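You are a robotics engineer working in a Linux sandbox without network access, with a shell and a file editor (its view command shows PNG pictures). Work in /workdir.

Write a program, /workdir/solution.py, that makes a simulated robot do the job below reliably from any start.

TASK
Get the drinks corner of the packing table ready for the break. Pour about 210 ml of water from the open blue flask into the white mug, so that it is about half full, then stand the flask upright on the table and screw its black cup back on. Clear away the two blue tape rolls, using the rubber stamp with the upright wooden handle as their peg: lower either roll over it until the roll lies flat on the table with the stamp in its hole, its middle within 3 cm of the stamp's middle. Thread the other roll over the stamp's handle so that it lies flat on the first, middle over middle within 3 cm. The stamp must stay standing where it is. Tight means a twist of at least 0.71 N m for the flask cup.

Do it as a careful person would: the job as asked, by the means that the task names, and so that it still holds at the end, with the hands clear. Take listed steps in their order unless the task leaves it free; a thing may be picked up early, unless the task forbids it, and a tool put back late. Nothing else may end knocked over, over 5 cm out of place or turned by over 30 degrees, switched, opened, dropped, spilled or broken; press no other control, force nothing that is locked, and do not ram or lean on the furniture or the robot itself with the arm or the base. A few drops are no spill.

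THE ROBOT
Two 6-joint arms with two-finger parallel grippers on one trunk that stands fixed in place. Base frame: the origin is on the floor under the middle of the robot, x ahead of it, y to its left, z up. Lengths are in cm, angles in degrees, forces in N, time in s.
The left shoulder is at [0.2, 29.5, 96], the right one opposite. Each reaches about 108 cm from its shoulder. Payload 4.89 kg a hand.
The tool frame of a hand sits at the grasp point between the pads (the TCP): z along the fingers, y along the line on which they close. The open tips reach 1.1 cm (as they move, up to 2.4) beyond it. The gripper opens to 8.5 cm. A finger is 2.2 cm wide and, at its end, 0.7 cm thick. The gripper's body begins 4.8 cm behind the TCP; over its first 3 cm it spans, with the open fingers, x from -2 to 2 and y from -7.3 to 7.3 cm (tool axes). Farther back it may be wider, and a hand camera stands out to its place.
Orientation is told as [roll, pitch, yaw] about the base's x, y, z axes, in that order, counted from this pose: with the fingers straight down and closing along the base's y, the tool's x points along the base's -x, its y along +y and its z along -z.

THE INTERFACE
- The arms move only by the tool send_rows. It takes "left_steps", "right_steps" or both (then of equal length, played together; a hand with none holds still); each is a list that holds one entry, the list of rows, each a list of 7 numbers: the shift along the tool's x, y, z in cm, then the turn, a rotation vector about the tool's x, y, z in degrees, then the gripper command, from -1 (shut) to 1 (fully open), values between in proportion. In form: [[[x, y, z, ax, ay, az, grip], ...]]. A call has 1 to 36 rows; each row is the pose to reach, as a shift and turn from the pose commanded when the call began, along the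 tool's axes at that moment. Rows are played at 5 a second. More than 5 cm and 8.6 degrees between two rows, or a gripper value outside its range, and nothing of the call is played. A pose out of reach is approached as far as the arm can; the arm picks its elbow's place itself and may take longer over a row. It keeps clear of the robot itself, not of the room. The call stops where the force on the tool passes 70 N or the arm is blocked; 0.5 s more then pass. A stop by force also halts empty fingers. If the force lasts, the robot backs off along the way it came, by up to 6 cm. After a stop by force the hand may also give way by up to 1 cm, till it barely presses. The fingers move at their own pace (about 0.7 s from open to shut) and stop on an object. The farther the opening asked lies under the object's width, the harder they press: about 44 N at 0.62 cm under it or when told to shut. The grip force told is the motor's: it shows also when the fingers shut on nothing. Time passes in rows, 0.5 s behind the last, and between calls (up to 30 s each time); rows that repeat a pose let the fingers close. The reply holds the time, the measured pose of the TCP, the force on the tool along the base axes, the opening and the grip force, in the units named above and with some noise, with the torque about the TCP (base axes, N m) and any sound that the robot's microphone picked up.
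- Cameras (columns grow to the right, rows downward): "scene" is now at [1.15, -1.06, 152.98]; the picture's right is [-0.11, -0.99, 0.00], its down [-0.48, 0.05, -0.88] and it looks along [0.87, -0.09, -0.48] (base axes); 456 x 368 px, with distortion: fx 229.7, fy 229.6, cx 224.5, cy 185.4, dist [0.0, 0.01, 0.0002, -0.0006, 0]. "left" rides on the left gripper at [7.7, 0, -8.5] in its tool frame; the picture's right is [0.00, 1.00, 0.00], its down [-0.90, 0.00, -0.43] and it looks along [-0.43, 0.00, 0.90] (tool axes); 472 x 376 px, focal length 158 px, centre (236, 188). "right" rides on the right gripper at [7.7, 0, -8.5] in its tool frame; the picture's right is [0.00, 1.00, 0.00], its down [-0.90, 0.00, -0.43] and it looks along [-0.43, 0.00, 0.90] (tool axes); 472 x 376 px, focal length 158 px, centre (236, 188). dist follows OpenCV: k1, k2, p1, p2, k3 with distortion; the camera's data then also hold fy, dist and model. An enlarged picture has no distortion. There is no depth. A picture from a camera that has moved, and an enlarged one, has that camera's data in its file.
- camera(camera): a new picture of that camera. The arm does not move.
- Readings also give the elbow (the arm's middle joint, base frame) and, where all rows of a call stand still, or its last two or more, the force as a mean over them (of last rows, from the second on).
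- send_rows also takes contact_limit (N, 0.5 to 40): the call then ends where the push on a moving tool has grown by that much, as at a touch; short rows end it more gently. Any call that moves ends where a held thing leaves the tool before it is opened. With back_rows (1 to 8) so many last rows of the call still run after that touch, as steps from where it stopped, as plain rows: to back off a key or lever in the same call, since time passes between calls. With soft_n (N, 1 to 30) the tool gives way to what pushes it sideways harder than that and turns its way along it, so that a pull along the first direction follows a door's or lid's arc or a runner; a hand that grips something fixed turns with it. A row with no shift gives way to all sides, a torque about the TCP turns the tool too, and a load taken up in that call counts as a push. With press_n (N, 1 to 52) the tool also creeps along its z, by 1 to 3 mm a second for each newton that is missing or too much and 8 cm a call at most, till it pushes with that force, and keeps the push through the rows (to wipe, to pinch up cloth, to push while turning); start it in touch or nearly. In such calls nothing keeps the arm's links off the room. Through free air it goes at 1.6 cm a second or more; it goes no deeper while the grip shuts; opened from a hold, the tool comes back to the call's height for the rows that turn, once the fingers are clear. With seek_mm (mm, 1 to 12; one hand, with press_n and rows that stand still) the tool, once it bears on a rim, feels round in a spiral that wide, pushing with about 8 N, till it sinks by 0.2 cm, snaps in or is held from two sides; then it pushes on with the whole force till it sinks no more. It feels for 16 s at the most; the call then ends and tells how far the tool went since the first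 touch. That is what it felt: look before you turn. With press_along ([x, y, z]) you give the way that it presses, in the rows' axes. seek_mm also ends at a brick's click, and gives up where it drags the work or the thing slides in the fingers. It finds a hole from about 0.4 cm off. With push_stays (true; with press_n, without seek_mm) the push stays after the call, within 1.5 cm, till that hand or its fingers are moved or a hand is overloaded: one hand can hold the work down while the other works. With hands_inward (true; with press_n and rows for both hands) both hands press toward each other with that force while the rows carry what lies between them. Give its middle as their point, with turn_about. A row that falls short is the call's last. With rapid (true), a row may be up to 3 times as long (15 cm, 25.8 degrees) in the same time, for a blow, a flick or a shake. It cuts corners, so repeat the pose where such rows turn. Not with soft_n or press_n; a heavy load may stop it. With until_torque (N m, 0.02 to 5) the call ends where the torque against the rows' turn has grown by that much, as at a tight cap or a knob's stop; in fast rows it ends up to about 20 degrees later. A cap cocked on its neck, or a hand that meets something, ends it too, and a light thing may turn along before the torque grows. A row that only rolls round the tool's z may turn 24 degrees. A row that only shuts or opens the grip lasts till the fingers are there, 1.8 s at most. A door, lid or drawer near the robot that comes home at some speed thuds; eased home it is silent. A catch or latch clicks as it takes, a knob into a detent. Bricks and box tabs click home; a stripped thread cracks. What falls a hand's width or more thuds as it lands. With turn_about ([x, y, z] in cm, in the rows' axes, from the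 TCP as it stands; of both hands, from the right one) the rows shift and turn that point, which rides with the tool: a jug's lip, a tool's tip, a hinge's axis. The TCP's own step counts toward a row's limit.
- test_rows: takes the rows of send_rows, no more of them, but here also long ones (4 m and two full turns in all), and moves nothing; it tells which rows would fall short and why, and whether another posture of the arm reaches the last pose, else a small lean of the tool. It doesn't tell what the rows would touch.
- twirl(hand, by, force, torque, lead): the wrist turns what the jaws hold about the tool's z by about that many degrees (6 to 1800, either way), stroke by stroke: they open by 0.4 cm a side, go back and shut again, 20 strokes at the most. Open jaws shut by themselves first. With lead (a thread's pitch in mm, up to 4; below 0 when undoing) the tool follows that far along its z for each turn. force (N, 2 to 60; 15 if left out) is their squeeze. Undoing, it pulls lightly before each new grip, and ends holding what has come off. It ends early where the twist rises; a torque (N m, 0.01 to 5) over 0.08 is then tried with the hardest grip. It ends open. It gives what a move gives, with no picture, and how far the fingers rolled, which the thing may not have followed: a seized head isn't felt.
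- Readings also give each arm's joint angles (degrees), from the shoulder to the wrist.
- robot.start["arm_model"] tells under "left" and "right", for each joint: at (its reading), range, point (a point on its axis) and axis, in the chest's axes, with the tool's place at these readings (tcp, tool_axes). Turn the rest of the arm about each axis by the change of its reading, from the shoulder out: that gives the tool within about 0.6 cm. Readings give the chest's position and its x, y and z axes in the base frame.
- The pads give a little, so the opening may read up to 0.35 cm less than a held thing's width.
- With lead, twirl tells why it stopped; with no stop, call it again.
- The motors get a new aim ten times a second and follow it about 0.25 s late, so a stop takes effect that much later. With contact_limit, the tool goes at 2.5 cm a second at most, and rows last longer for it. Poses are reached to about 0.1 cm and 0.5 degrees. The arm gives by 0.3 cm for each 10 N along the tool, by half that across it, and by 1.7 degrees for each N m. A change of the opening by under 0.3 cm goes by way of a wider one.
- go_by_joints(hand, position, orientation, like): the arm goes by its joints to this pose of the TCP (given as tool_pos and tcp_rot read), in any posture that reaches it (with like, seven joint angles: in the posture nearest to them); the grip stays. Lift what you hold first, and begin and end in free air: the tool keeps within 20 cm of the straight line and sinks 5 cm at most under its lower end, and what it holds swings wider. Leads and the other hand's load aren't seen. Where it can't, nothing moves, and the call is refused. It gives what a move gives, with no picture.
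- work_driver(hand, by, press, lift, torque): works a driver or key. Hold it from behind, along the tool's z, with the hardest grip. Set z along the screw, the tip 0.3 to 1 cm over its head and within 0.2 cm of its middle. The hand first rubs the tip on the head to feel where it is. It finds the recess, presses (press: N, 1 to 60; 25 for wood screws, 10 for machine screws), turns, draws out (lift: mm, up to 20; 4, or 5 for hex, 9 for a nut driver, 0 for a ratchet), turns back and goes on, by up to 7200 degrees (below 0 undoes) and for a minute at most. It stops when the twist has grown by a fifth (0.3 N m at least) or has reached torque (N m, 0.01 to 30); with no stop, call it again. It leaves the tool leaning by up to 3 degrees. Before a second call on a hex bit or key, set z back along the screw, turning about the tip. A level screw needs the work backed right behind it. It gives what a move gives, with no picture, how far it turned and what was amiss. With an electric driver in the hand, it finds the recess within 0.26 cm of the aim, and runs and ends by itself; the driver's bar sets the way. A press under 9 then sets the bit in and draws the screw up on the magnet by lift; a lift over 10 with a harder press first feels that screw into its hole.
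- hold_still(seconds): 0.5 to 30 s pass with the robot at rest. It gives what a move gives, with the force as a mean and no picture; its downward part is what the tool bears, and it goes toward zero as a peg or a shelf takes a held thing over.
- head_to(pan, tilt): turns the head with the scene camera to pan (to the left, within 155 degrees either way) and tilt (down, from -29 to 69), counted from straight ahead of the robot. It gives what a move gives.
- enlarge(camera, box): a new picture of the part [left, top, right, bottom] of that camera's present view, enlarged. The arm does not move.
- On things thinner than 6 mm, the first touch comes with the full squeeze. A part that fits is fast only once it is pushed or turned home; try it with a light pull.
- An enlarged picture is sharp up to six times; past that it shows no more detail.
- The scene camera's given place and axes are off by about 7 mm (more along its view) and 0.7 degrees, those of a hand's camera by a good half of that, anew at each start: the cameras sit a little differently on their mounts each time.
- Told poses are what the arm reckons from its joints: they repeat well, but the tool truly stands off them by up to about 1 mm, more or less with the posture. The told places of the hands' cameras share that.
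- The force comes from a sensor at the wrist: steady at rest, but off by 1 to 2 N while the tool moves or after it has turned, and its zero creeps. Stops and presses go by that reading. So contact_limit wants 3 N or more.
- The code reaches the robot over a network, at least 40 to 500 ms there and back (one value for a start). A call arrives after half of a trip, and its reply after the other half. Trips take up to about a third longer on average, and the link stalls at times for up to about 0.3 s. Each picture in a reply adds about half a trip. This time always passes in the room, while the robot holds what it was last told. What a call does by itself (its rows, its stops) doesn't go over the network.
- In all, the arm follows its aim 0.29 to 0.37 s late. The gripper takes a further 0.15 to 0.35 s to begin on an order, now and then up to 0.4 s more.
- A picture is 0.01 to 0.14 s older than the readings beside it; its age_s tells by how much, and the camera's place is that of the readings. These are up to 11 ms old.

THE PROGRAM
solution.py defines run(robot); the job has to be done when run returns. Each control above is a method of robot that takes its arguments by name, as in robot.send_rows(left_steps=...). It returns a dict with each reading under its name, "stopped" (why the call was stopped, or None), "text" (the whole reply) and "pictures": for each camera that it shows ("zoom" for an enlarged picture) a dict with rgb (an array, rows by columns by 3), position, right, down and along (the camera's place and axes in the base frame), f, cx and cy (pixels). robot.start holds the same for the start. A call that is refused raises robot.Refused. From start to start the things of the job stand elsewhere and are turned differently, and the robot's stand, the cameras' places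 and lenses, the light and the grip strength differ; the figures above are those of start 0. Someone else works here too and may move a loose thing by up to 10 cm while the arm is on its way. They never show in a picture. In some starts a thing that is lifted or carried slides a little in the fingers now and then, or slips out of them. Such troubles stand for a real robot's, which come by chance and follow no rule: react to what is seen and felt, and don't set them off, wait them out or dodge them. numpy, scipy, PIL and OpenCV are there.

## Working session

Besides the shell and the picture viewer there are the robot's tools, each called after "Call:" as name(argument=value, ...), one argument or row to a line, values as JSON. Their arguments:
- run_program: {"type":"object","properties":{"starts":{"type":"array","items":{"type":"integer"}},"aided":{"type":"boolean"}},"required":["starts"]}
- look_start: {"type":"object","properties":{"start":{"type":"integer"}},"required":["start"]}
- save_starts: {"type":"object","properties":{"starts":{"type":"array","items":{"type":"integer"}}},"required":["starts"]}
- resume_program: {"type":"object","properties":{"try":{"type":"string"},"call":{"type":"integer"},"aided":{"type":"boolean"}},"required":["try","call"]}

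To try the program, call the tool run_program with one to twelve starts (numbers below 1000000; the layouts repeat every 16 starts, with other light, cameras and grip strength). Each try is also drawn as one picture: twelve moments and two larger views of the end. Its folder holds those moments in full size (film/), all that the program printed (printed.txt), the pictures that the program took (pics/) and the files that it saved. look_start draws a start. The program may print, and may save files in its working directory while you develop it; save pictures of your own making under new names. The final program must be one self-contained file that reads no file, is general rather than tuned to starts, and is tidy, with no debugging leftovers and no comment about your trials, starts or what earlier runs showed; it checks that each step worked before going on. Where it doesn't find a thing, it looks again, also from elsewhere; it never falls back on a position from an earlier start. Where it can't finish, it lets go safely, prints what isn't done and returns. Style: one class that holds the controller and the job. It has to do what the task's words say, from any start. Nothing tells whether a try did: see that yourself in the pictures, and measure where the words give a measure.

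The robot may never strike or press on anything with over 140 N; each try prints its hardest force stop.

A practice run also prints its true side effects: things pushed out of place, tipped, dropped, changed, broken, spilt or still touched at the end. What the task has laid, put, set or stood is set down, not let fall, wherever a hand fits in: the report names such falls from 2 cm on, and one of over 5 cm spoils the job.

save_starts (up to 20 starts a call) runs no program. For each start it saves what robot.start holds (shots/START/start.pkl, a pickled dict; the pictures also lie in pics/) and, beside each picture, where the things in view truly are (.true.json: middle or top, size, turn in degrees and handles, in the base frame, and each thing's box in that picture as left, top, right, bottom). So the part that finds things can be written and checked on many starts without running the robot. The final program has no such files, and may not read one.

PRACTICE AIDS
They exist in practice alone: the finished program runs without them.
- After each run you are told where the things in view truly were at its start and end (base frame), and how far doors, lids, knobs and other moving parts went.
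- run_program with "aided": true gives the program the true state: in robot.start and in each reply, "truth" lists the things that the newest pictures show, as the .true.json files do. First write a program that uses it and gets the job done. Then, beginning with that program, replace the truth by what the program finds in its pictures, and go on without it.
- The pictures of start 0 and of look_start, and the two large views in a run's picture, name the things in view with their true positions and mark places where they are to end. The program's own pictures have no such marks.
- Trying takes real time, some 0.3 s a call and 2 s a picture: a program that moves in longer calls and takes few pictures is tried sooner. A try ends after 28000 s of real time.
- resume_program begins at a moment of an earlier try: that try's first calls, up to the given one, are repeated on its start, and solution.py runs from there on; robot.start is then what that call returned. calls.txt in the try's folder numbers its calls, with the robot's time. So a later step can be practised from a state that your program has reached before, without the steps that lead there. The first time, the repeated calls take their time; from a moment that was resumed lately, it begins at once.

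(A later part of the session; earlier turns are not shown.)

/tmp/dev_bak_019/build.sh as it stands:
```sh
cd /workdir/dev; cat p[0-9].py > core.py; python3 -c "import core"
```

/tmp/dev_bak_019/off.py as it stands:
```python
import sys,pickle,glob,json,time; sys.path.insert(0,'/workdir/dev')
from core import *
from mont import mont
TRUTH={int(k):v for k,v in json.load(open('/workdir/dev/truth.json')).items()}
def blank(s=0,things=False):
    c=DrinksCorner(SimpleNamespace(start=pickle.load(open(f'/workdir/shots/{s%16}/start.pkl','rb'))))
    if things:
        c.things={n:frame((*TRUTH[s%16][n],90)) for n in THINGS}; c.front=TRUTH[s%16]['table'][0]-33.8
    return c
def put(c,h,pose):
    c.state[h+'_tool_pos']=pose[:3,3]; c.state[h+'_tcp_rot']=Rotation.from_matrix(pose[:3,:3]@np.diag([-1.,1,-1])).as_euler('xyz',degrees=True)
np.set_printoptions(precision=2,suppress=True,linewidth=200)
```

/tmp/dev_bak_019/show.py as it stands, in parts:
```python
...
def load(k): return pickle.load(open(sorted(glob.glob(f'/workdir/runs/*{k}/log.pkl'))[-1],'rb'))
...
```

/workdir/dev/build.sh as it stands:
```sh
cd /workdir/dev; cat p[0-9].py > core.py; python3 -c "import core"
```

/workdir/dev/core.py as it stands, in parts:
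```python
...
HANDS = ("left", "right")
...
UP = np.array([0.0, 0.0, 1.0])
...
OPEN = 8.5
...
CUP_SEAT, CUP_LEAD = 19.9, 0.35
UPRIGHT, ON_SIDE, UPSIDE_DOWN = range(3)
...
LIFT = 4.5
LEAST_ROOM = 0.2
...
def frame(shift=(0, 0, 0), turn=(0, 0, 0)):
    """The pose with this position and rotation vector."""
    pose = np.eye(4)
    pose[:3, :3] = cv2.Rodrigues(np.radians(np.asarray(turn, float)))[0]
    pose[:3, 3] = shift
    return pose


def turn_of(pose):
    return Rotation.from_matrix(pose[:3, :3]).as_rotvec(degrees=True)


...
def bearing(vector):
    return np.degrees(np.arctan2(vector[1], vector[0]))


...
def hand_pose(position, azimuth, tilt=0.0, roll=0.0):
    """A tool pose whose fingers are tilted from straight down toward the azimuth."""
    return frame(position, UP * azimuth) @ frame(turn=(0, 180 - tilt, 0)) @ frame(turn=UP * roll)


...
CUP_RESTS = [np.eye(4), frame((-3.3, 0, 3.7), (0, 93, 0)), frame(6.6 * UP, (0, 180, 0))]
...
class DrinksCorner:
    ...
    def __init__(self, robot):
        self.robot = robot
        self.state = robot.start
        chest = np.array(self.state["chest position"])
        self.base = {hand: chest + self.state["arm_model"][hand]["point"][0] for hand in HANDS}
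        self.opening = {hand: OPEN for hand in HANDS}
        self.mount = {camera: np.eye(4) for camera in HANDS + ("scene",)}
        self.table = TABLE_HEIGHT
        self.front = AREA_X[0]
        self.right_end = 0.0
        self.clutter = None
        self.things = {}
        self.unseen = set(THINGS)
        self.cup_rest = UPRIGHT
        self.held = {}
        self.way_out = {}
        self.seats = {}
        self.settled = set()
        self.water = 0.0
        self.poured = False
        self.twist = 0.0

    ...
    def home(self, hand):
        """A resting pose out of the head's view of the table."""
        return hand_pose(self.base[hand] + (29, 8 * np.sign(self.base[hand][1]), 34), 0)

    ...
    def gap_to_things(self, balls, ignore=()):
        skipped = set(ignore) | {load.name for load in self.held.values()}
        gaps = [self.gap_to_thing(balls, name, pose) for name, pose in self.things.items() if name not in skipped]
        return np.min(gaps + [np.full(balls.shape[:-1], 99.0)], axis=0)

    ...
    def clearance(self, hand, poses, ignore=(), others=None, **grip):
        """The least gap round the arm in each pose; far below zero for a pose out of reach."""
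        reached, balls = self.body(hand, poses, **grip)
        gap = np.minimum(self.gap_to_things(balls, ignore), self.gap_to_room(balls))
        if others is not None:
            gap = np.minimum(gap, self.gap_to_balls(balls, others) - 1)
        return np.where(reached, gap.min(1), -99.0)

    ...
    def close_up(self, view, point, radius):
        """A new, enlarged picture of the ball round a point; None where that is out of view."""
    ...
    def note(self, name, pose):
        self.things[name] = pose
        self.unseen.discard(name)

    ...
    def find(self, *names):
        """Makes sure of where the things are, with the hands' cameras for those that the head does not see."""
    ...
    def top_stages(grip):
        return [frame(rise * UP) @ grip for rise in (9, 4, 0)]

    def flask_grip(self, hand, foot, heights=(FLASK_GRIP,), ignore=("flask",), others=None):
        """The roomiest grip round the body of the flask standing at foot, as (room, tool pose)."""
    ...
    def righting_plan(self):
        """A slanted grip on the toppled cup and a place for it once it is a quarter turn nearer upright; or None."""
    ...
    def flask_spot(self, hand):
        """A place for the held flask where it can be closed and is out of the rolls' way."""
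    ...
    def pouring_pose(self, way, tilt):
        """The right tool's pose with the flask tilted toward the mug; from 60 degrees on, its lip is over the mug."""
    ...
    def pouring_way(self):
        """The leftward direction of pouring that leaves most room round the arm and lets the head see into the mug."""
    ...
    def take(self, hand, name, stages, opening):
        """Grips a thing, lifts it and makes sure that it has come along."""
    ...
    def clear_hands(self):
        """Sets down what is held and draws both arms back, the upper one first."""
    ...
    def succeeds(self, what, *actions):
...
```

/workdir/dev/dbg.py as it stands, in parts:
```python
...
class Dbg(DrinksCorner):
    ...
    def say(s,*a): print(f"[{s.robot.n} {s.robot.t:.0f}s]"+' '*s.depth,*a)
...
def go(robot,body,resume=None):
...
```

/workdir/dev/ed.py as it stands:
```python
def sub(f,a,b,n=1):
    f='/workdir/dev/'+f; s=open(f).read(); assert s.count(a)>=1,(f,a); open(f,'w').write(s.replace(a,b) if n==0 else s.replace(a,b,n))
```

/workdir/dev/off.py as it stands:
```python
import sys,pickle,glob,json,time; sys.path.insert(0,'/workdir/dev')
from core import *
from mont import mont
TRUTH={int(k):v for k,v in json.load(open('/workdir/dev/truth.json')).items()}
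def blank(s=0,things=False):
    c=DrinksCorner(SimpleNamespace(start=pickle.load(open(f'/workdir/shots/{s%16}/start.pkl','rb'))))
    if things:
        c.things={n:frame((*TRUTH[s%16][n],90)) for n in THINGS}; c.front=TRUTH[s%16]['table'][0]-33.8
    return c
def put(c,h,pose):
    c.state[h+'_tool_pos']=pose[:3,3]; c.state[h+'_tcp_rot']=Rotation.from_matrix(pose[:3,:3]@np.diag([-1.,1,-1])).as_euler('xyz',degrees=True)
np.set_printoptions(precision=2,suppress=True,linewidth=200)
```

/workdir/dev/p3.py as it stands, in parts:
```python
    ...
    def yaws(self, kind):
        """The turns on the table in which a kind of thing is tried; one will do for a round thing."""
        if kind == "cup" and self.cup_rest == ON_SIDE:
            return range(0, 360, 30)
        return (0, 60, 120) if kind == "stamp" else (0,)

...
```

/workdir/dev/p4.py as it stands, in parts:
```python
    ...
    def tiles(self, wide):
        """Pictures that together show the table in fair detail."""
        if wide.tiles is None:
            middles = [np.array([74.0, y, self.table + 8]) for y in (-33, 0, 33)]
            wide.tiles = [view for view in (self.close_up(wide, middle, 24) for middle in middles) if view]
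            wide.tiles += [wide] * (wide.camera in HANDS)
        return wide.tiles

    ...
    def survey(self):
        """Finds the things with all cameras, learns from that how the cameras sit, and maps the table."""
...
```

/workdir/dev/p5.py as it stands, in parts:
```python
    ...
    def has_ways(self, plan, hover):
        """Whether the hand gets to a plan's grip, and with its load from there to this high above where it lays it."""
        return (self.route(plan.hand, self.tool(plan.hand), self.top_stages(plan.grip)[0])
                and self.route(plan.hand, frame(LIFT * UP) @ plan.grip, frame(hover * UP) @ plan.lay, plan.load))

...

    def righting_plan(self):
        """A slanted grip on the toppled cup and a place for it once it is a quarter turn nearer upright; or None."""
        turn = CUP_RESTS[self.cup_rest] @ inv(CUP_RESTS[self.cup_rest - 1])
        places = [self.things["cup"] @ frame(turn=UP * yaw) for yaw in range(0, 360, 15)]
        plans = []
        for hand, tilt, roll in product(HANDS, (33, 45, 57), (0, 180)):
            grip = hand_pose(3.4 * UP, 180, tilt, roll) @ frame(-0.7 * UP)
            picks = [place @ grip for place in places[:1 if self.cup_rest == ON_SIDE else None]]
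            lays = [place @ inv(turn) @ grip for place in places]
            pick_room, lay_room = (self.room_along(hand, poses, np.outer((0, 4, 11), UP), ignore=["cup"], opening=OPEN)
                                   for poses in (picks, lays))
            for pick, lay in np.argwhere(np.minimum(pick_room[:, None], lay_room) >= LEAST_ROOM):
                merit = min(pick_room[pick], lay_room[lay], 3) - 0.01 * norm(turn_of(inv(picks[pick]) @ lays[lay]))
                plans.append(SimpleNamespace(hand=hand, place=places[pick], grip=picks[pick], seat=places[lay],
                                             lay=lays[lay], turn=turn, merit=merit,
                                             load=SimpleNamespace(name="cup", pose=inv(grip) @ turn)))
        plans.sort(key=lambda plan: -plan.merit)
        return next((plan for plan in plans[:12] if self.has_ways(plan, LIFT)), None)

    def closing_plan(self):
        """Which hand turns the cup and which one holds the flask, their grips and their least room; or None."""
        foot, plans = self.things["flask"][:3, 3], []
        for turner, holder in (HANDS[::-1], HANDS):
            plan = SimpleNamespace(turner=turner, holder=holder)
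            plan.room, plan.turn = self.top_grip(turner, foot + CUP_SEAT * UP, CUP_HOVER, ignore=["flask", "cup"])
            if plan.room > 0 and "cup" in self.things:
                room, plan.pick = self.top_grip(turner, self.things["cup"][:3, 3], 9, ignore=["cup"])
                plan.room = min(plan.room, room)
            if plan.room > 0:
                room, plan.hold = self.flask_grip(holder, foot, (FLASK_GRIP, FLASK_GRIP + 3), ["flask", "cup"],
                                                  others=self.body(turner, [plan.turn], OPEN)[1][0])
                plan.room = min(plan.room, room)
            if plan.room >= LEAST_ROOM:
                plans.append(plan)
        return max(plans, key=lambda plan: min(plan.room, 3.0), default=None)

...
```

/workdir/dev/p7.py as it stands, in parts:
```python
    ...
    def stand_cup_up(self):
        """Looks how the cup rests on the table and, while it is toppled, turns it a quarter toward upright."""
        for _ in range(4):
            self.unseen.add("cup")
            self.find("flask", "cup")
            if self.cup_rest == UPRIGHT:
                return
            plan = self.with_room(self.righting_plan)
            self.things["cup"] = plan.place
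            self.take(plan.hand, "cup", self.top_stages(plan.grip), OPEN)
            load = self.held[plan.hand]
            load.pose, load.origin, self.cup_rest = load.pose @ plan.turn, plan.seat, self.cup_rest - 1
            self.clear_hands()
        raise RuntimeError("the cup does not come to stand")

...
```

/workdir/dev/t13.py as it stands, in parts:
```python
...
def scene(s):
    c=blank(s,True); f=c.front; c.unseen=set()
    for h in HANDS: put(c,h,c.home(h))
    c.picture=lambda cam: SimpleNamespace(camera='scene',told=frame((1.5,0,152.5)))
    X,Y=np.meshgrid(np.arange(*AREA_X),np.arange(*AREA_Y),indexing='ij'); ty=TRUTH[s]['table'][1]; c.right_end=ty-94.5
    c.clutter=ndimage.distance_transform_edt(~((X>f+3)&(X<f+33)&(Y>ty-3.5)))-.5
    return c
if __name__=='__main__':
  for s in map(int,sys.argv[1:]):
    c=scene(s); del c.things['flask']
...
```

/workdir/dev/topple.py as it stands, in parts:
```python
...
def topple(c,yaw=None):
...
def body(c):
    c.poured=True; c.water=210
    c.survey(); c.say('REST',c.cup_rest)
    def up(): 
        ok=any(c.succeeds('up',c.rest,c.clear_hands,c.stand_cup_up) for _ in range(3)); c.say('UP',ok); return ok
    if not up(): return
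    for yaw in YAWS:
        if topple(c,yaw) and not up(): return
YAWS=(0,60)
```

```bash
cd /workdir/dev; python3 - <<'EOF'
from ed import sub
sub('p4.py','''            middles = [np.array([74.0, y, self.table + 8]) for y in (-33, 0, 33)]
            wide.tiles = [view for view in (self.close_up(wide, middle, 24) for middle in middles) if view]
            wide.tiles += [wide] * (wide.camera in HANDS)
''','''            xs, ys, radius = ((63, 85), range(-44, 45, 22), 15) if wide.camera in HANDS else ([74], (-33, 0, 33), 24)
            views = [self.close_up(wide, np.array([x, y, self.table + radius / 3]), radius) for x, y in product(xs, ys)]
            wide.tiles = [view for view in views if view] + [wide] * (wide.camera in HANDS)
''')
sub('topple.py','''    c.survey(); c.say('REST',c.cup_rest)
''','')
sub('topple.py','''    for yaw in YAWS:
        if topple(c,yaw) and not up(): return
YAWS=(0,60)''','''    for yaw in YAWS:
        if topple(c,yaw) and not up(): return
    if topple(c,-60) and topple(c): up()
    c.succeeds('close',c.close_flask)
YAWS=(180,120)''')
EOF
sh build.sh; cat > /workdir/solution.py <<'EOF'
import sys; sys.path.insert(0,'/workdir/dev')
from topple import *
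def run(robot): go(robot,body,('034_start204',162))
EOF
```

```text
(no output)
```

Call:
resume_program(
  try="033_start204",
  call=250,
  aided=true,
)

```text
start 204: the program crashed; ended at 343 s after 0 calls; force stops 0; side effects: none; picture: runs/035_start204/film.png
truly, at the start (base frame, cm): vacuum flask middle [65.0, -6.3, 102.6], turned -131.0 degrees; enamel mug middle [79.0, -32.3, 94.0], turned -109.0 degrees; packing table top top [87.8, 43.0, 90.0], turned -90.0 degrees; masking tape middle [89.3, 27.5, 91.2], turned 177.0 degrees; masking tape middle [96.7, -11.1, 91.2], turned -12.0 degrees; flask cup middle [63.0, 10.0, 93.3], turned -180.0 degrees
truly, at the end (base frame, cm): vacuum flask middle [60.6, -24.5, 102.6], turned -152.0 degrees; enamel mug middle [79.0, -32.3, 94.0], turned -109.0 degrees; packing table top top [87.8, 43.0, 90.0], turned -90.0 degrees; masking tape middle [89.3, 27.5, 91.2], turned 177.0 degrees; masking tape middle [96.7, -11.1, 91.2], turned -12.0 degrees
Traceback (most recent call last):
  File "solution.py", line 3, in run
    def run(robot): go(robot,body,('034_start204',162))
                    ~~^^^^^^^^^^^^^^^^^^^^^^^^^^^^^^^^^
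  File "/workdir/dev/dbg.py", line 99, in go
    st=c.state; c.__dict__.update(pickle.loads(pickle.load(open(f'/workdir/runs/{resume[0]}/log.pkl','rb'))['snaps'][resume[1]])); c.state=st; c.robot.n=resume[1]
                                               ~~~~~~~~~~~~~~~~~~~~~~~~~~~~~~~~~~~~~~~~~~~~~~~~~~~~~~~~~~~~~~~~~~~~~^^^^^^^^^^^
KeyError: 162
```

```bash
cd /workdir; sed -i 's/162/163/' solution.py; python3 -c "
import pickle,sys; sys.path.insert(0,'dev'); print(sorted(pickle.load(open('runs/034_start204/log.pkl','rb'))['snaps'])[:30])"
```

```text
[0, 12, 26, 42, 54, 55, 70, 85, 99, 100, 110, 117, 125, 132, 133, 142, 149, 157, 163, 175, 182, 190, 197, 198, 208, 214, 222, 223, 234, 242]
```

Call:
resume_program(
  try="033_start204",
  call=250,
  aided=true,
)

```text
start 204: the program ran to its end; ended at 629 s after 207 calls; force stops 0; side effects: none; picture: runs/036_start204/film.png
truly, at the start (base frame, cm): vacuum flask middle [65.0, -6.3, 102.6], turned -131.0 degrees; enamel mug middle [79.0, -32.3, 94.0], turned -109.0 degrees; packing table top top [87.8, 43.0, 90.0], turned -90.0 degrees; masking tape middle [89.3, 27.5, 91.2], turned 177.0 degrees; masking tape middle [96.7, -11.1, 91.2], turned -12.0 degrees; flask cup middle [63.0, 10.0, 93.3], turned -180.0 degrees
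truly, at the end (base frame, cm): vacuum flask middle [60.6, -24.5, 102.6], turned -152.0 degrees; enamel mug middle [79.0, -32.3, 94.0], turned -109.0 degrees; packing table top top [87.8, 43.0, 90.0], turned -90.0 degrees; masking tape middle [89.3, 27.5, 91.2], turned 177.0 degrees; masking tape middle [96.7, -11.1, 91.2], turned -12.0 degrees; flask cup middle [59.9, -3.1, 93.7], turned 90.0 degrees; rubber stamp middle [78.9, 31.4, 93.9], turned -180.0 degrees
truly, parts that move: sandal strap turns from 0 (shut) to 125 (open) degrees: -0 at the start, -0 to -0 on the way, -0 at the end; sandal strap turns from 0 (shut) to 125 (open) degrees: -0 at the start, -0 to -0 on the way, -0 at the end; spray bottle trigger turns from 0 (shut) to 20 (open) degrees: -0 at the start, -0 to -0 on the way, -0 at the end; desk fan vanes turns from 0 (shut) to 180 (open) degrees: 0 at the start, 0 to 0 on the way, 0 at the end; desk fan speed dial turns from 0 (shut) to 120 (open) degrees: 0 at the start, 0 to 0 on the way, 0 at the end; sandal strap turns from 0 (shut) to 125 (open) degrees: -0 at the start, -0 to -0 on the way, -0 at the end
```

```bash
cd /workdir/runs/036_start204; grep -E "cup|mug|REST|UP|TOPP|While|NO PLAN|Error|SOUND|righting" out.txt | cut -c1-170 | head -120
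```

```text
[164 344s] > stand_cup_up
[164 344s]  > find flask cup
[167 344s]    confirm cup NOT SEEN [0.17]
[171 344s]    confirm cup scene [60.19 -0.51 89.81] lean 0.0 yaw -117 sup 0.73 
[172 344s]    confirm cup NOT SEEN [0.16]
[173 344s]    confirm mug NOT SEEN [0.37]
[189 360s]   confirm mug NOT SEEN [0.21]
[202 375s]   confirm mug NOT SEEN [0.29]
[203 375s]   confirm mug NOT SEEN []
[204 375s]   confirm mug NOT SEEN [0.14]
[218 392s]   confirm mug NOT SEEN [0.19]
[233 415s]   confirm mug right [ 79.57 -30.91  89.8 ] lean 0.0 yaw -0 sup 0.93 err [ 0.57  1.39 -0.2 ]
[234 432s]  > righting_plan
[234 432s]  > take left cup  8.5
[234 432s]   > reach_for left cup  8.5
[237 437s]    confirm cup left [59.99 -0.32 89.85] lean 0.0 yaw -117 sup 0.91 err [ 0.09  0.28 -0.55]
[240 442s]    confirm cup left [60.01 -0.32 89.85] lean 0.0 yaw -115 sup 0.78 err [ 0.11  0.28 -0.55]
[245 452s]   in hand cup left [60.6   0.86 91.83] lean 0.2 yaw -117 sup 0.63 err [-0.01 -0.05  0.13] TRUE slid [ 0.5  1.2 -2.6] tilt 74 vs 0 open 7.04 rel [-1.3 -0.1 -2.5
[248 452s]     confirm mug NOT SEEN []
[257 467s]    in hand cup left [60.84  0.88 92.71] lean 0.1 yaw -116 sup 0.63 err [0.25 0.69 0.61] TRUE slid [-0.7 -1.4 -2. ] tilt 16 vs 93 open 6.96 rel [-4.7 -0.1  2.7]
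[260 475s]    cup down at 1.58 [0.3, 0.6, 0.1] [60.9   0.87 96.39]
   [263] TRUE cup now [59.8 -1.4 93.3] tilt 0 was [59.9 -0.6 93.7]
[264 480s]    confirm cup left [59.76 -1.4  89.83] lean 0.0 yaw -117 sup 0.96 err [-0.04 -0.   -0.17]
[265 486s]  > find flask cup
[268 486s]    confirm cup scene [59.92 -1.33 89.81] lean 0.0 yaw -117 sup 1.00 
[269 486s]    confirm mug NOT SEEN []
[273 486s]    confirm mug NOT SEEN [0.37]
[276 486s] UP True
[276 486s] > righting_plan
[276 486s] > take left cup  8.5
[276 486s]  > reach_for left cup  8.5
[279 499s]   confirm cup left [59.83 -1.25 89.83] lean 0.0 yaw 180 sup 1.00 err [ 0.03  0.15 -0.17]
[282 504s]   confirm cup left [59.82 -1.26 89.84] lean 0.0 yaw 180 sup 1.00 err [ 0.02  0.14 -0.16]
[287 512s]  in hand cup left [59.82 -1.17 94.36] lean 0.6 yaw -180 sup 0.79 err [ 0.05  0.11 -0.14] TRUE slid [ 0.  -0.1  0.2] tilt 0 vs 1 open 7.32 rel [-0.1 -0.1  0.1] 
[290 512s]    confirm mug NOT SEEN []
[300 527s]   in hand cup left [59.81 -1.24 92.83] lean 0.1 yaw 180 sup 0.92 err [ 0.21  0.05 -0.37] TRUE slid [-0.3 -0.   0.1] tilt 93 vs 93 open 7.32 rel [ 3.5 -0.   3.5
[302 534s]   cup down at 0.33 [0.9, -0.3, 0.4] [59.36 -1.31 93.92]
   [305] TRUE cup now [59.9 -3.1 93.7] tilt 90 was [59.8 -1.4 93.3]
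[306 539s]   confirm cup left [60.22 -2.97 89.85] lean 0.0 yaw 180 sup 0.90 err [ 0.32  0.13 -0.55]
[306 539s]   !! set_down the cup is no longer where it was
While trying to topple: the cup is no longer where it was.
[307 545s] TOPPLED 180
[308 547s] > stand_cup_up
[308 547s]  > find flask cup
[311 547s]    confirm cup scene [61.35 -3.1  89.82] lean 0.0 yaw 180 sup 0.69 
[312 547s]    confirm cup scene [60.14 -3.03 89.81] lean 0.0 yaw 180 sup 0.96 
[313 547s]    confirm mug NOT SEEN []
[317 547s]    confirm mug NOT SEEN [0.37]
[320 547s]  > righting_plan
[320 547s]  > take left cup  8.5
[320 547s]   > reach_for left cup  8.5
[323 561s]    confirm cup left [60.22 -2.93 89.85] lean 0.0 yaw 179 sup 0.84 err [ 0.32  0.17 -0.55]
[326 566s]    confirm cup left [61.54 -2.92 89.77] lean 0.0 yaw -0 sup 0.99 err [ 1.64  0.18 -0.63]
[326 566s]    !! reach_for the cup is no longer where it was
While trying to up: the cup is no longer where it was.
[330 578s] > stand_cup_up
[330 578s]  > find flask cup
[333 578s]    confirm cup scene [61.35 -3.1  89.82] lean 0.0 yaw -0 sup 0.70 
[334 578s]    confirm cup scene [60.15 -3.03 89.81] lean 0.0 yaw 180 sup 0.97 
[335 578s]    confirm mug NOT SEEN []
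[339 578s]    confirm mug NOT SEEN [0.37]
[342 578s]  > righting_plan
[342 578s]  > take left cup  8.5
[342 578s]   > reach_for left cup  8.5
[345 592s]    confirm cup left [60.23 -2.93 89.85] lean 0.0 yaw 179 sup 0.81 err [ 0.33  0.17 -0.55]
[348 597s]    confirm cup left [61.56 -2.95 89.77] lean 0.0 yaw -0 sup 0.99 err [ 1.66  0.15 -0.63]
[348 597s]    !! reach_for the cup is no longer where it was
While trying to up: the cup is no longer where it was.
[352 608s] > stand_cup_up
[352 608s]  > find flask cup
[355 608s]    confirm cup scene [61.35 -3.1  89.82] lean 0.0 yaw -0 sup 0.71 
[356 608s]    confirm cup scene [60.14 -3.03 89.81] lean 0.0 yaw 180 sup 0.97 
[357 608s]    confirm mug NOT SEEN []
[361 608s]    confirm mug NOT SEEN [0.37]
[364 608s]  > righting_plan
[364 608s]  > take left cup  8.5
[364 608s]   > reach_for left cup  8.5
[367 623s]    confirm cup left [60.22 -2.94 89.85] lean 0.0 yaw 179 sup 0.84 err [ 0.32  0.16 -0.55]
[370 628s]    confirm cup left [61.58 -2.94 89.77] lean 0.0 yaw 0 sup 1.00 err [ 1.68  0.16 -0.63]
[370 628s]    !! reach_for the cup is no longer where it was
While trying to up: the cup is no longer where it was.
[370 628s] UP False
```

```bash
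cd /workdir/dev; python3 - <<'EOF'
from ed import sub
sub('p3.py','''            return range(0, 360, 30)
''','''            return range(0, 360, 30) if "cup" in self.unseen else (-10, 10)
''')
sub('p7.py','''            self.unseen.add("cup")
            self.find("flask", "cup")
''','''            self.cup_rest = UPRIGHT
            self.unseen.add("cup")
            self.find("flask", "cup")
''')
sub('topple.py','''    c.poured=True; c.water=210
''','''    c.poured=True; c.water=210; c.note('mug',frame((79.57,-30.9,c.table))); c.seats['cup']=frame(c.things['flask'][:3,3]+CUP_SEAT*UP)
''')
EOF
sh build.sh
```

```text
(no output)
```

Call:
resume_program(
  try="033_start204",
  call=250,
  aided=true,
)

```text
start 204: the program ran to its end; ended at 908 s after 363 calls; force stops 0; side effects: none; picture: runs/037_start204/film.png
truly, at the start (base frame, cm): vacuum flask middle [65.0, -6.3, 102.6], turned -131.0 degrees; enamel mug middle [79.0, -32.3, 94.0], turned -109.0 degrees; packing table top top [87.8, 43.0, 90.0], turned -90.0 degrees; masking tape middle [89.3, 27.5, 91.2], turned 177.0 degrees; masking tape middle [96.7, -11.1, 91.2], turned -12.0 degrees; flask cup middle [63.0, 10.0, 93.3], turned -180.0 degrees
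truly, at the end (base frame, cm): vacuum flask middle [60.7, -30.4, 102.6], turned -171.0 degrees; enamel mug middle [79.0, -32.3, 94.0], turned -109.0 degrees; packing table top top [87.8, 43.0, 90.0], turned -90.0 degrees; masking tape middle [89.3, 27.5, 91.2], turned 177.0 degrees; masking tape middle [96.7, -11.1, 91.2], turned -12.0 degrees; flask cup middle [60.7, -30.4, 113.2], turned 130.0 degrees
truly, parts that move: desk fan speed dial turns from 0 (shut) to 120 (open) degrees: 0 at the start, 0 to 0 on the way, 0 at the end; desk fan vanes turns from 0 (shut) to 180 (open) degrees: 0 at the start, 0 to 0 on the way, 0 at the end
```

```bash
cd /workdir/runs/037_start204; grep -E "cup|REST|UP|TOPP|While|NO PLAN|Error|SOUND|righting" out.txt | grep -v -E "reach_for|> find"| cut -c1-150 | head -120
```

```text
[164 344s] > stand_cup_up
[166 344s]   confirm cup NOT SEEN [0.17]
[169 344s]    confirm cup NOT SEEN [0.19]
[173 344s]    confirm cup scene [60.2  -0.51 89.81] lean 0.0 yaw -117 sup 0.74 
[174 344s]    confirm cup NOT SEEN [0.16]
[179 344s]  > righting_plan
[179 344s]  > take left cup  8.5
[182 362s]    confirm cup left [59.98 -0.34 89.85] lean 0.0 yaw -116 sup 0.90 err [ 0.08  0.26 -0.55]
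[185 366s]    confirm cup left [59.97 -0.35 89.85] lean 0.0 yaw -117 sup 0.79 err [ 0.07  0.25 -0.55]
[190 376s]   in hand cup left [59.92 -0.4  94.51] lean 0.0 yaw -116 sup 0.76 err [ 0.02  0.1  -0.39] TRUE slid [-0.  -0.2  0.5] tilt 90 vs 0 open 7.28
[202 390s]    in hand cup left [60.33 -0.25 92.86] lean 0.1 yaw -117 sup 0.67 err [-0.07  0.05 -0.04] TRUE slid [0.2 0.4 0.1] tilt 3 vs 93 open 7.28 r
[204 397s]    cup down at 0.24 [-0.4, 0.1, 1.2] [60.41 -0.09 93.71]
   [207] TRUE cup now [60.3 -0.4 93.3] tilt 0 was [59.9 -0.6 93.7]
[208 402s]    confirm cup left [60.27 -0.36 89.83] lean 0.0 yaw -117 sup 0.94 err [-0.03  0.04 -0.17]
[211 408s]   confirm cup NOT SEEN [0.17]
[214 408s]    confirm cup scene [60.41 -0.34 89.81] lean 0.0 yaw -117 sup 1.00 
[222 408s] UP True
[222 408s] > righting_plan
[222 408s] > take left cup  8.5
[225 423s]   confirm cup left [60.31 -0.24 89.83] lean 0.0 yaw 180 sup 1.00 err [ 0.01  0.16 -0.17]
[228 427s]   confirm cup left [60.34 -0.26 89.84] lean 0.0 yaw 180 sup 1.00 err [ 0.04  0.14 -0.16]
[233 436s]  in hand cup left [60.31 -0.23 94.41] lean 0.4 yaw -180 sup 0.86 err [ 0.03  0.16 -0.09] TRUE slid [ 0.  -0.1  0.1] tilt 0 vs 0 open 7.32 r
[247 452s]   in hand cup left [60.33 -0.25 92.75] lean 0.2 yaw 180 sup 0.95 err [ 0.23  0.16 -0.35] TRUE slid [-0.2 -0.1  0.1] tilt 93 vs 93 open 7.32
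[249 459s]   cup down at 0.36 [0.7, -0.3, 0.6] [59.86 -0.32 93.96]
   [252] TRUE cup now [60.6 -1.3 93.7] tilt 90 was [59.9 -0.6 93.7]
[253 464s]   confirm cup left [60.81 -1.22 89.85] lean 0.0 yaw 179 sup 0.91 err [ 0.21  0.08 -0.55]
[254 470s] TOPPLED 180
[255 472s] > stand_cup_up
[257 472s]   confirm cup NOT SEEN [0.17]
[260 472s]    confirm cup scene [62.   -1.3  89.82] lean 0.0 yaw 179 sup 0.71 
[261 472s]    confirm cup scene [60.76 -1.29 89.81] lean 0.0 yaw 179 sup 0.96 
[269 472s]  > righting_plan
[269 472s]  > take left cup  8.5
[272 487s]    confirm cup left [60.84 -1.22 89.85] lean 0.0 yaw 179 sup 0.77 err [ 0.24  0.08 -0.55]
[275 492s]    confirm cup left [61.01 -1.36 89.83] lean 0.0 yaw 160 sup 0.63 err [ 0.41 -0.06 -0.57]
[280 502s]   in hand cup left [60.79 -1.26 94.63] lean 0.2 yaw 180 sup 0.76 err [ 0.19  0.13 -0.27] TRUE slid [-0.4 -0.1  0.5] tilt 90 vs 0 open 7.32 
[293 515s]    in hand cup left [60.89 -1.31 92.77] lean 0.1 yaw 180 sup 0.67 err [ 0.09  0.2  -0.13] TRUE slid [ 0.5 -0.1  0.3] tilt 2 vs 93 open 7.28
[295 522s]    cup down at 0.21 [0.0, 0.0, 0.1] [60.79 -1.4  93.73]
   [298] TRUE cup now [60.8 -1.5 93.3] tilt 0 was [60.6 -1.3 93.7]
[299 527s]    confirm cup left [60.82 -1.36 89.83] lean 0.0 yaw 180 sup 1.00 err [ 0.02  0.14 -0.17]
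[302 533s]   confirm cup NOT SEEN [0.18]
[305 533s]    confirm cup scene [60.9  -1.44 89.81] lean 0.0 yaw 180 sup 1.00 
[313 533s] UP True
[313 533s] > righting_plan
[313 533s] > take left cup  8.5
[316 550s]   confirm cup left [60.88 -1.34 89.84] lean 0.0 yaw 60 sup 1.00 err [ 0.08  0.16 -0.16]
[319 555s]   confirm cup left [60.87 -1.33 89.83] lean 0.0 yaw 60 sup 0.92 err [ 0.07  0.17 -0.17]
[324 564s]  in hand cup left [60.9  -1.23 94.31] lean 0.2 yaw 60 sup 0.78 err [ 0.09  0.18 -0.19] TRUE slid [-0.  -0.1  0.2] tilt 0 vs 0 open 7.36 rel
[337 579s]   in hand cup left [60.87 -1.62 92.62] lean 0.4 yaw 120 sup 0.74 err [ 0.07 -0.09 -0.48] TRUE slid [-0.1 -0.   0.1] tilt 93 vs 93 open 7.36
[339 586s]   cup down at 0.32 [1.0, -0.3, 0.7] [60.63 -0.92 93.92]
   [342] TRUE cup now [60.9 -1.7 93.6] tilt 90 was [60.8 -1.5 93.3]
[343 592s]   confirm cup left [61.07 -1.88 89.81] lean 0.0 yaw 120 sup 0.95 err [ 0.17 -0.18 -0.49]
[344 598s] TOPPLED 120
[345 600s] > stand_cup_up
[347 600s]   confirm cup NOT SEEN [0.16]
[350 600s]    confirm cup NOT SEEN [0.2]
[354 600s]    confirm cup scene [61.08 -1.64 89.82] lean 0.0 yaw 119 sup 0.81 
[355 600s]    confirm cup NOT SEEN [0.19]
[360 600s]  > righting_plan
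[360 600s]  > take left cup  8.5
[363 621s]    confirm cup left [61.07 -1.89 89.81] lean 0.0 yaw 120 sup 0.95 err [ 0.17 -0.19 -0.49]
[366 625s]    confirm cup left [61.06 -1.88 89.81] lean 0.0 yaw 120 sup 0.96 err [ 0.16 -0.18 -0.49]
[371 635s]   in hand cup left [61.06 -2.02 94.22] lean 0.2 yaw 119 sup 0.66 err [ 0.15 -0.22 -0.58] TRUE slid [-0.2  0.1  0.5] tilt 90 vs 0 open 7.36 
[384 649s]    in hand cup left [61.1  -1.62 92.72] lean 0.3 yaw 59 sup 0.71 err [ 0.2   0.36 -0.28] TRUE slid [-0.3 -0.5  0.2] tilt 3 vs 93 open 7.36 
[386 656s]    cup down at 0.11 [0.2, 0.1, 0.1] [60.89 -1.9  93.81]
   [389] TRUE cup now [60.9 -1.9 93.3] tilt 0 was [60.9 -1.7 93.6]
[390 662s]    confirm cup left [60.94 -1.77 89.84] lean 0.0 yaw 58 sup 0.99 err [ 0.04  0.13 -0.16]
[393 668s]   confirm cup NOT SEEN [0.16]
[396 668s]    confirm cup scene [60.99 -1.88 89.81] lean 0.0 yaw 58 sup 1.00 
[404 668s] UP True
[404 668s] > righting_plan
[404 668s] NO PLAN -60
[404 668s]  > stand_cup_up
[406 668s]    confirm cup NOT SEEN [0.16]
[409 668s]     confirm cup scene [60.99 -1.88 89.81] lean 0.0 yaw 58 sup 1.00 
[438 713s]     confirm cup scene [60.99 -1.88 89.81] lean 0.0 yaw 58 sup 1.00 err [ 0.09  0.02 -0.19]
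[455 741s]  > take right cup  8.5
[458 746s]    confirm cup right [60.96 -1.95 89.82] lean 0.0 yaw 58 sup 0.99 err [ 0.06 -0.05 -0.18]
[461 750s]    confirm cup right [60.96 -2.   89.83] lean 0.0 yaw 58 sup 0.99 err [ 0.06 -0.1  -0.17]
[466 759s]   in hand cup right [61.06 -2.11 94.33] lean 0.0 yaw 58 sup 0.84 err [ 0.06 -0.11 -0.17] TRUE slid [0.1 0.1 0.1] tilt 0 vs 0 open 7.36 rel 
[484 792s]  > seat_cup right
[486 792s]   in hand cup right [ 61.01 -30.44 117.68] lean 0.1 yaw 34 sup 0.83 err [ 0.1  -0.03 -0.22] TRUE slid [0.  0.  0.2] tilt 0 vs 0 open 7.36 r
[489 803s]   cup down at 0.45 [-0.9, 0.4, 1.1] [ 60.64 -30.39 114.97]
   [521] TRUE cup now [ 60.7 -30.4 113.2] tilt 0 was [ 60.9 -30.4 121.2]
[522 893s]  confirm cup right [ 60.74 -30.43 109.79] lean 0.0 yaw -0 sup 0.88 err [ 0.04 -0.03 -0.11]
```

```bash
cd /workdir/dev; cat > t19.py <<'EOF'
from t13 import *
rng=np.random.default_rng(0)
for s in range(0,16,1):
    c=scene(s); room,g=c.flask_grip('right',c.things['flask'][:3,3])
    pose=inv(g)@frame(c.things['flask'][:3,3],UP*bearing(-g[:,0])); c.held['right']=SimpleNamespace(name='flask',pose=pose,origin=g@pose); 
    put(c,'right',c.pouring_pose(c.pouring_way(),0)); spot=c.flask_spot('right'); c.held={}; c.things['flask']=spot; put(c,'right',c.home('right'))
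    p0=c.things['cup'][:3,3]; o=[]
    for sh in (0,.5):
        p=p0+sh*(spot[:3,3]-p0); row=''
        if c.gap_to_things(np.array([[*p,3.7]]),['cup'])[0]<0: continue
        for yaw in range(-180,180,20):
            c.cup_rest=ON_SIDE; c.things['cup']=frame(p,UP*yaw); P=c.righting_plan(); row+=(P.hand[0] if not hasattr(P,'rest') or P.rest==0 else P.hand[0].upper()) if P else '.'
        c.cup_rest=UPSIDE_DOWN; P=c.righting_plan(); o.append(f"{p[:2].round()} {row} {P.hand[0] if P else '.'}")
    print(s,spot[:2,3].round(),*o,flush=True)
EOF
time python3 t19.py
```

```text
0 [ 64. -16.] [63. 15.] llllllllllllllllll l [64. -0.] lll.......llllllll l
1 [ 61. -20.] [63. 10.] llll..........llll l [62. -5.] lll.......llllllll l
2 [ 66. -26.] [68.  5.] llllll....llllllll l [ 67. -10.] lll........llrllll l
3 [ 68. -22.] [63.  5.] llllllll.lllllllll l [66. -8.] llll.......lllllll l
4 [ 66. -42.] [68. 10.] rrrllllr.ll..llrlr r
5 [64. -2.] [63. 15.] llll...lllllllllll l [64.  7.] ...........llllll. l
6 [ 68. -29.] [63. 10.] llllllll.lllllllll l [ 66. -10.] llll.......lllllll l
7 [ 61. -26.] [63.  5.] llllllll.lllllllll l [ 62. -10.] lll........lllllll l
8 [ 66. -26.] [68.  5.] llllll....llllllll l [ 67. -10.] lll........lllllll l
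9 [ 75. -24.] [63. 10.] llllllll.lllllllll l [69. -7.] llllr......lllrlll l
10 [ 68. -43.] [63.  5.] llllllllrlllllllrr l
11 [68. -4.] [63.  5.] ll.........lllllll l
12 [ 61. -20.] [63. 10.] llllllll.lllllllll l [62. -5.] lll.......llllllll l
13 [ 64. -42.] [63. 10.] llllllll.lllllllrr l [ 64. -16.] .............lllll l
14 [ 75. -34.] [63. 10.] llllllll.lllllllrr l [ 69. -12.] lllrr.......llllll l
15 [ 64. -31.] [63. 10.] llllllll.lllllllll l [ 64. -10.] lllr.......lllrlll l
real	3m20.484s
user	3m19.274s
sys	0m0.096s
```

```bash
cd /workdir/dev; python3 - <<'EOF'
from ed import sub
s=open('p5.py').read(); a=s.index('    def righting_plan'); b=s.index('    def closing_plan')
s=s[:a]+'''    def righting_plan(self):
        """A slanted grip that turns the toppled cup a quarter nearer upright; or None.

        Where the cup lies the wrong way round for that, it is a grip from above that swivels it.
        """
        places = np.array([self.things["cup"] @ frame(turn=UP * yaw) for yaw in range(0, 360, 15)])
        plans = []
        for hand, tilt, roll in product(HANDS, (0, 33, 45, 57), (0, 180)):
            room_at = partial(self.room_along, hand, offsets=np.outer((0, 4, 11), UP), ignore=["cup"], opening=OPEN)
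            rest = self.cup_rest - 1 if tilt else self.cup_rest
            turn = CUP_RESTS[self.cup_rest] @ inv(CUP_RESTS[rest])
            grip = hand_pose(3.4 * UP, 180, tilt, roll) @ frame(-0.7 * UP)
            picks, lays = places[:1 if self.cup_rest == ON_SIDE else None] @ grip, places @ inv(turn) @ grip
            room = np.minimum(room_at(picks)[:, None], room_at(lays))
            if not tilt:
                room = np.minimum(room, room_at(places @ hand_pose(3.4 * UP, 180, 45)) - 1)
            for pick, lay in np.argwhere(room >= LEAST_ROOM):
                merit = min(room[pick, lay], 3) - 0.01 * norm(turn_of(inv(picks[pick]) @ lays[lay])) - 5 * rest
                plans.append(SimpleNamespace(hand=hand, place=places[pick], grip=picks[pick], seat=places[lay],
                                             lay=lays[lay], turn=turn, rest=rest, merit=merit,
                                             load=SimpleNamespace(name="cup", pose=inv(grip) @ turn)))
        plans.sort(key=lambda plan: -plan.merit)
        return next((plan for plan in plans[:12] if self.has_ways(plan, LIFT)), None)

'''+s[b:]
open('p5.py','w').write(s)
sub('p7.py',"plan.seat, self.cup_rest - 1","plan.seat, plan.rest")
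sub('t19.py',"not hasattr(P,'rest') or ","")
sub('t19.py',"range(0,16,1)","map(int,sys.argv[1:])")
EOF
sh build.sh; (python3 t19.py 0 1 2 3 4 5 6 7 > /tmp/a.txt &  python3 t19.py 8 9 10 11 12 13 14 15 >/tmp/b.txt; wait; cat /tmp/a.txt /tmp/b.txt)
```

```text
0 [ 64. -16.] [63. 15.] llllllllllllllllll l [64. -0.] lllLLLLL.Lllllllll l
1 [ 61. -20.] [63. 10.] llll..LLLLLL..llll l [62. -5.] lllLLLLL.Lllllllll l
2 [ 66. -26.] [68.  5.] llllllLLLLllllllll l [ 67. -10.] lllLLLL.LLLllrllll l
3 [ 68. -22.] [63.  5.] llllllllLlllllllll l [66. -8.] llllLLLLLLLlllllll l
4 [ 66. -42.] [68. 10.] rrrllllrRllLLllrlr r
5 [64. -2.] [63. 15.] llllLLLlllllllllll l [64.  7.] ...........llllll. l
6 [ 68. -29.] [63. 10.] llllllllLlllllllll l [ 66. -10.] llllLLLLLLLlllllll l
7 [ 61. -26.] [63.  5.] llllllllLlllllllll l [ 62. -10.] lllLLLL.LLLlllllll l
8 [ 66. -26.] [68.  5.] llllllLLLLllllllll l [ 67. -10.] lllLLLL.LLLlllllll l
9 [ 75. -24.] [63. 10.] llllllllLlllllllll l [69. -7.] llllrLLLLLLlllrlll l
10 [ 68. -43.] [63.  5.] llllllllrlllllllrr l
11 [68. -4.] [63.  5.] ll.LLLLLLL.lllllll l
12 [ 61. -20.] [63. 10.] llllllllLlllllllll l [62. -5.] lllLLLLL.Lllllllll l
13 [ 64. -42.] [63. 10.] llllllllRlllllllrr l [ 64. -16.] ....LLLL.....lllll l
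14 [ 75. -34.] [63. 10.] llllllllRlllllllrr l [ 69. -12.] lllrrLLRLLLLllllll l
15 [ 64. -31.] [63. 10.] llllllllLlllllllll l [ 64. -10.] lllrLLLLLLLlllrlll l
```

```bash
cd /workdir/dev; python3 - <<'EOF'
s=open('topple.py').read(); a=s.index('    if not up(): return')
s=s[:a]+'''    c.unseen.add('cup'); c.find('cup')
    now=c.things['cup']; g=hand_pose(3.4*UP,180,0)@frame(-.7*UP); to=frame(now[:3,3],UP*-70)
    g=max([g,g@frame(turn=180*UP)],key=lambda g:c.clearance('left',[now@g,to@g],['cup']).min())
    def sw():
        c.take('left','cup',c.top_stages(now@g),OPEN); c.held['left'].origin=to; c.clear_hands()
    c.succeeds('swivel',sw); c.say('TOPPLED swivel')
    if not up(): return
    if topple(c,150) and topple(c): up()
'''
open('topple.py','w').write(s)
EOF
```

```text
(no output)
```

Call:
resume_program(
  try="033_start204",
  call=250,
  aided=true,
)

```text
start 204: the program ran to its end; ended at 794 s after 329 calls; force stops 0; side effects: none; picture: runs/038_start204/film.png
truly, at the start (base frame, cm): vacuum flask middle [65.0, -6.3, 102.6], turned -131.0 degrees; enamel mug middle [79.0, -32.3, 94.0], turned -109.0 degrees; packing table top top [87.8, 43.0, 90.0], turned -90.0 degrees; masking tape middle [89.3, 27.5, 91.2], turned 177.0 degrees; masking tape middle [96.7, -11.1, 91.2], turned -12.0 degrees; flask cup middle [63.0, 10.0, 93.3], turned -180.0 degrees
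truly, at the end (base frame, cm): vacuum flask middle [60.6, -24.5, 102.6], turned -152.0 degrees; enamel mug middle [79.0, -32.3, 94.0], turned -109.0 degrees; packing table top top [87.8, 43.0, 90.0], turned -90.0 degrees; masking tape middle [89.3, 27.5, 91.2], turned 177.0 degrees; masking tape middle [96.7, -11.1, 91.2], turned -12.0 degrees
truly, parts that move: sandal strap turns from 0 (shut) to 125 (open) degrees: -0 at the start, -0 to -0 on the way, -0 at the end; sandal strap turns from 0 (shut) to 125 (open) degrees: -0 at the start, -0 to -0 on the way, -0 at the end
```

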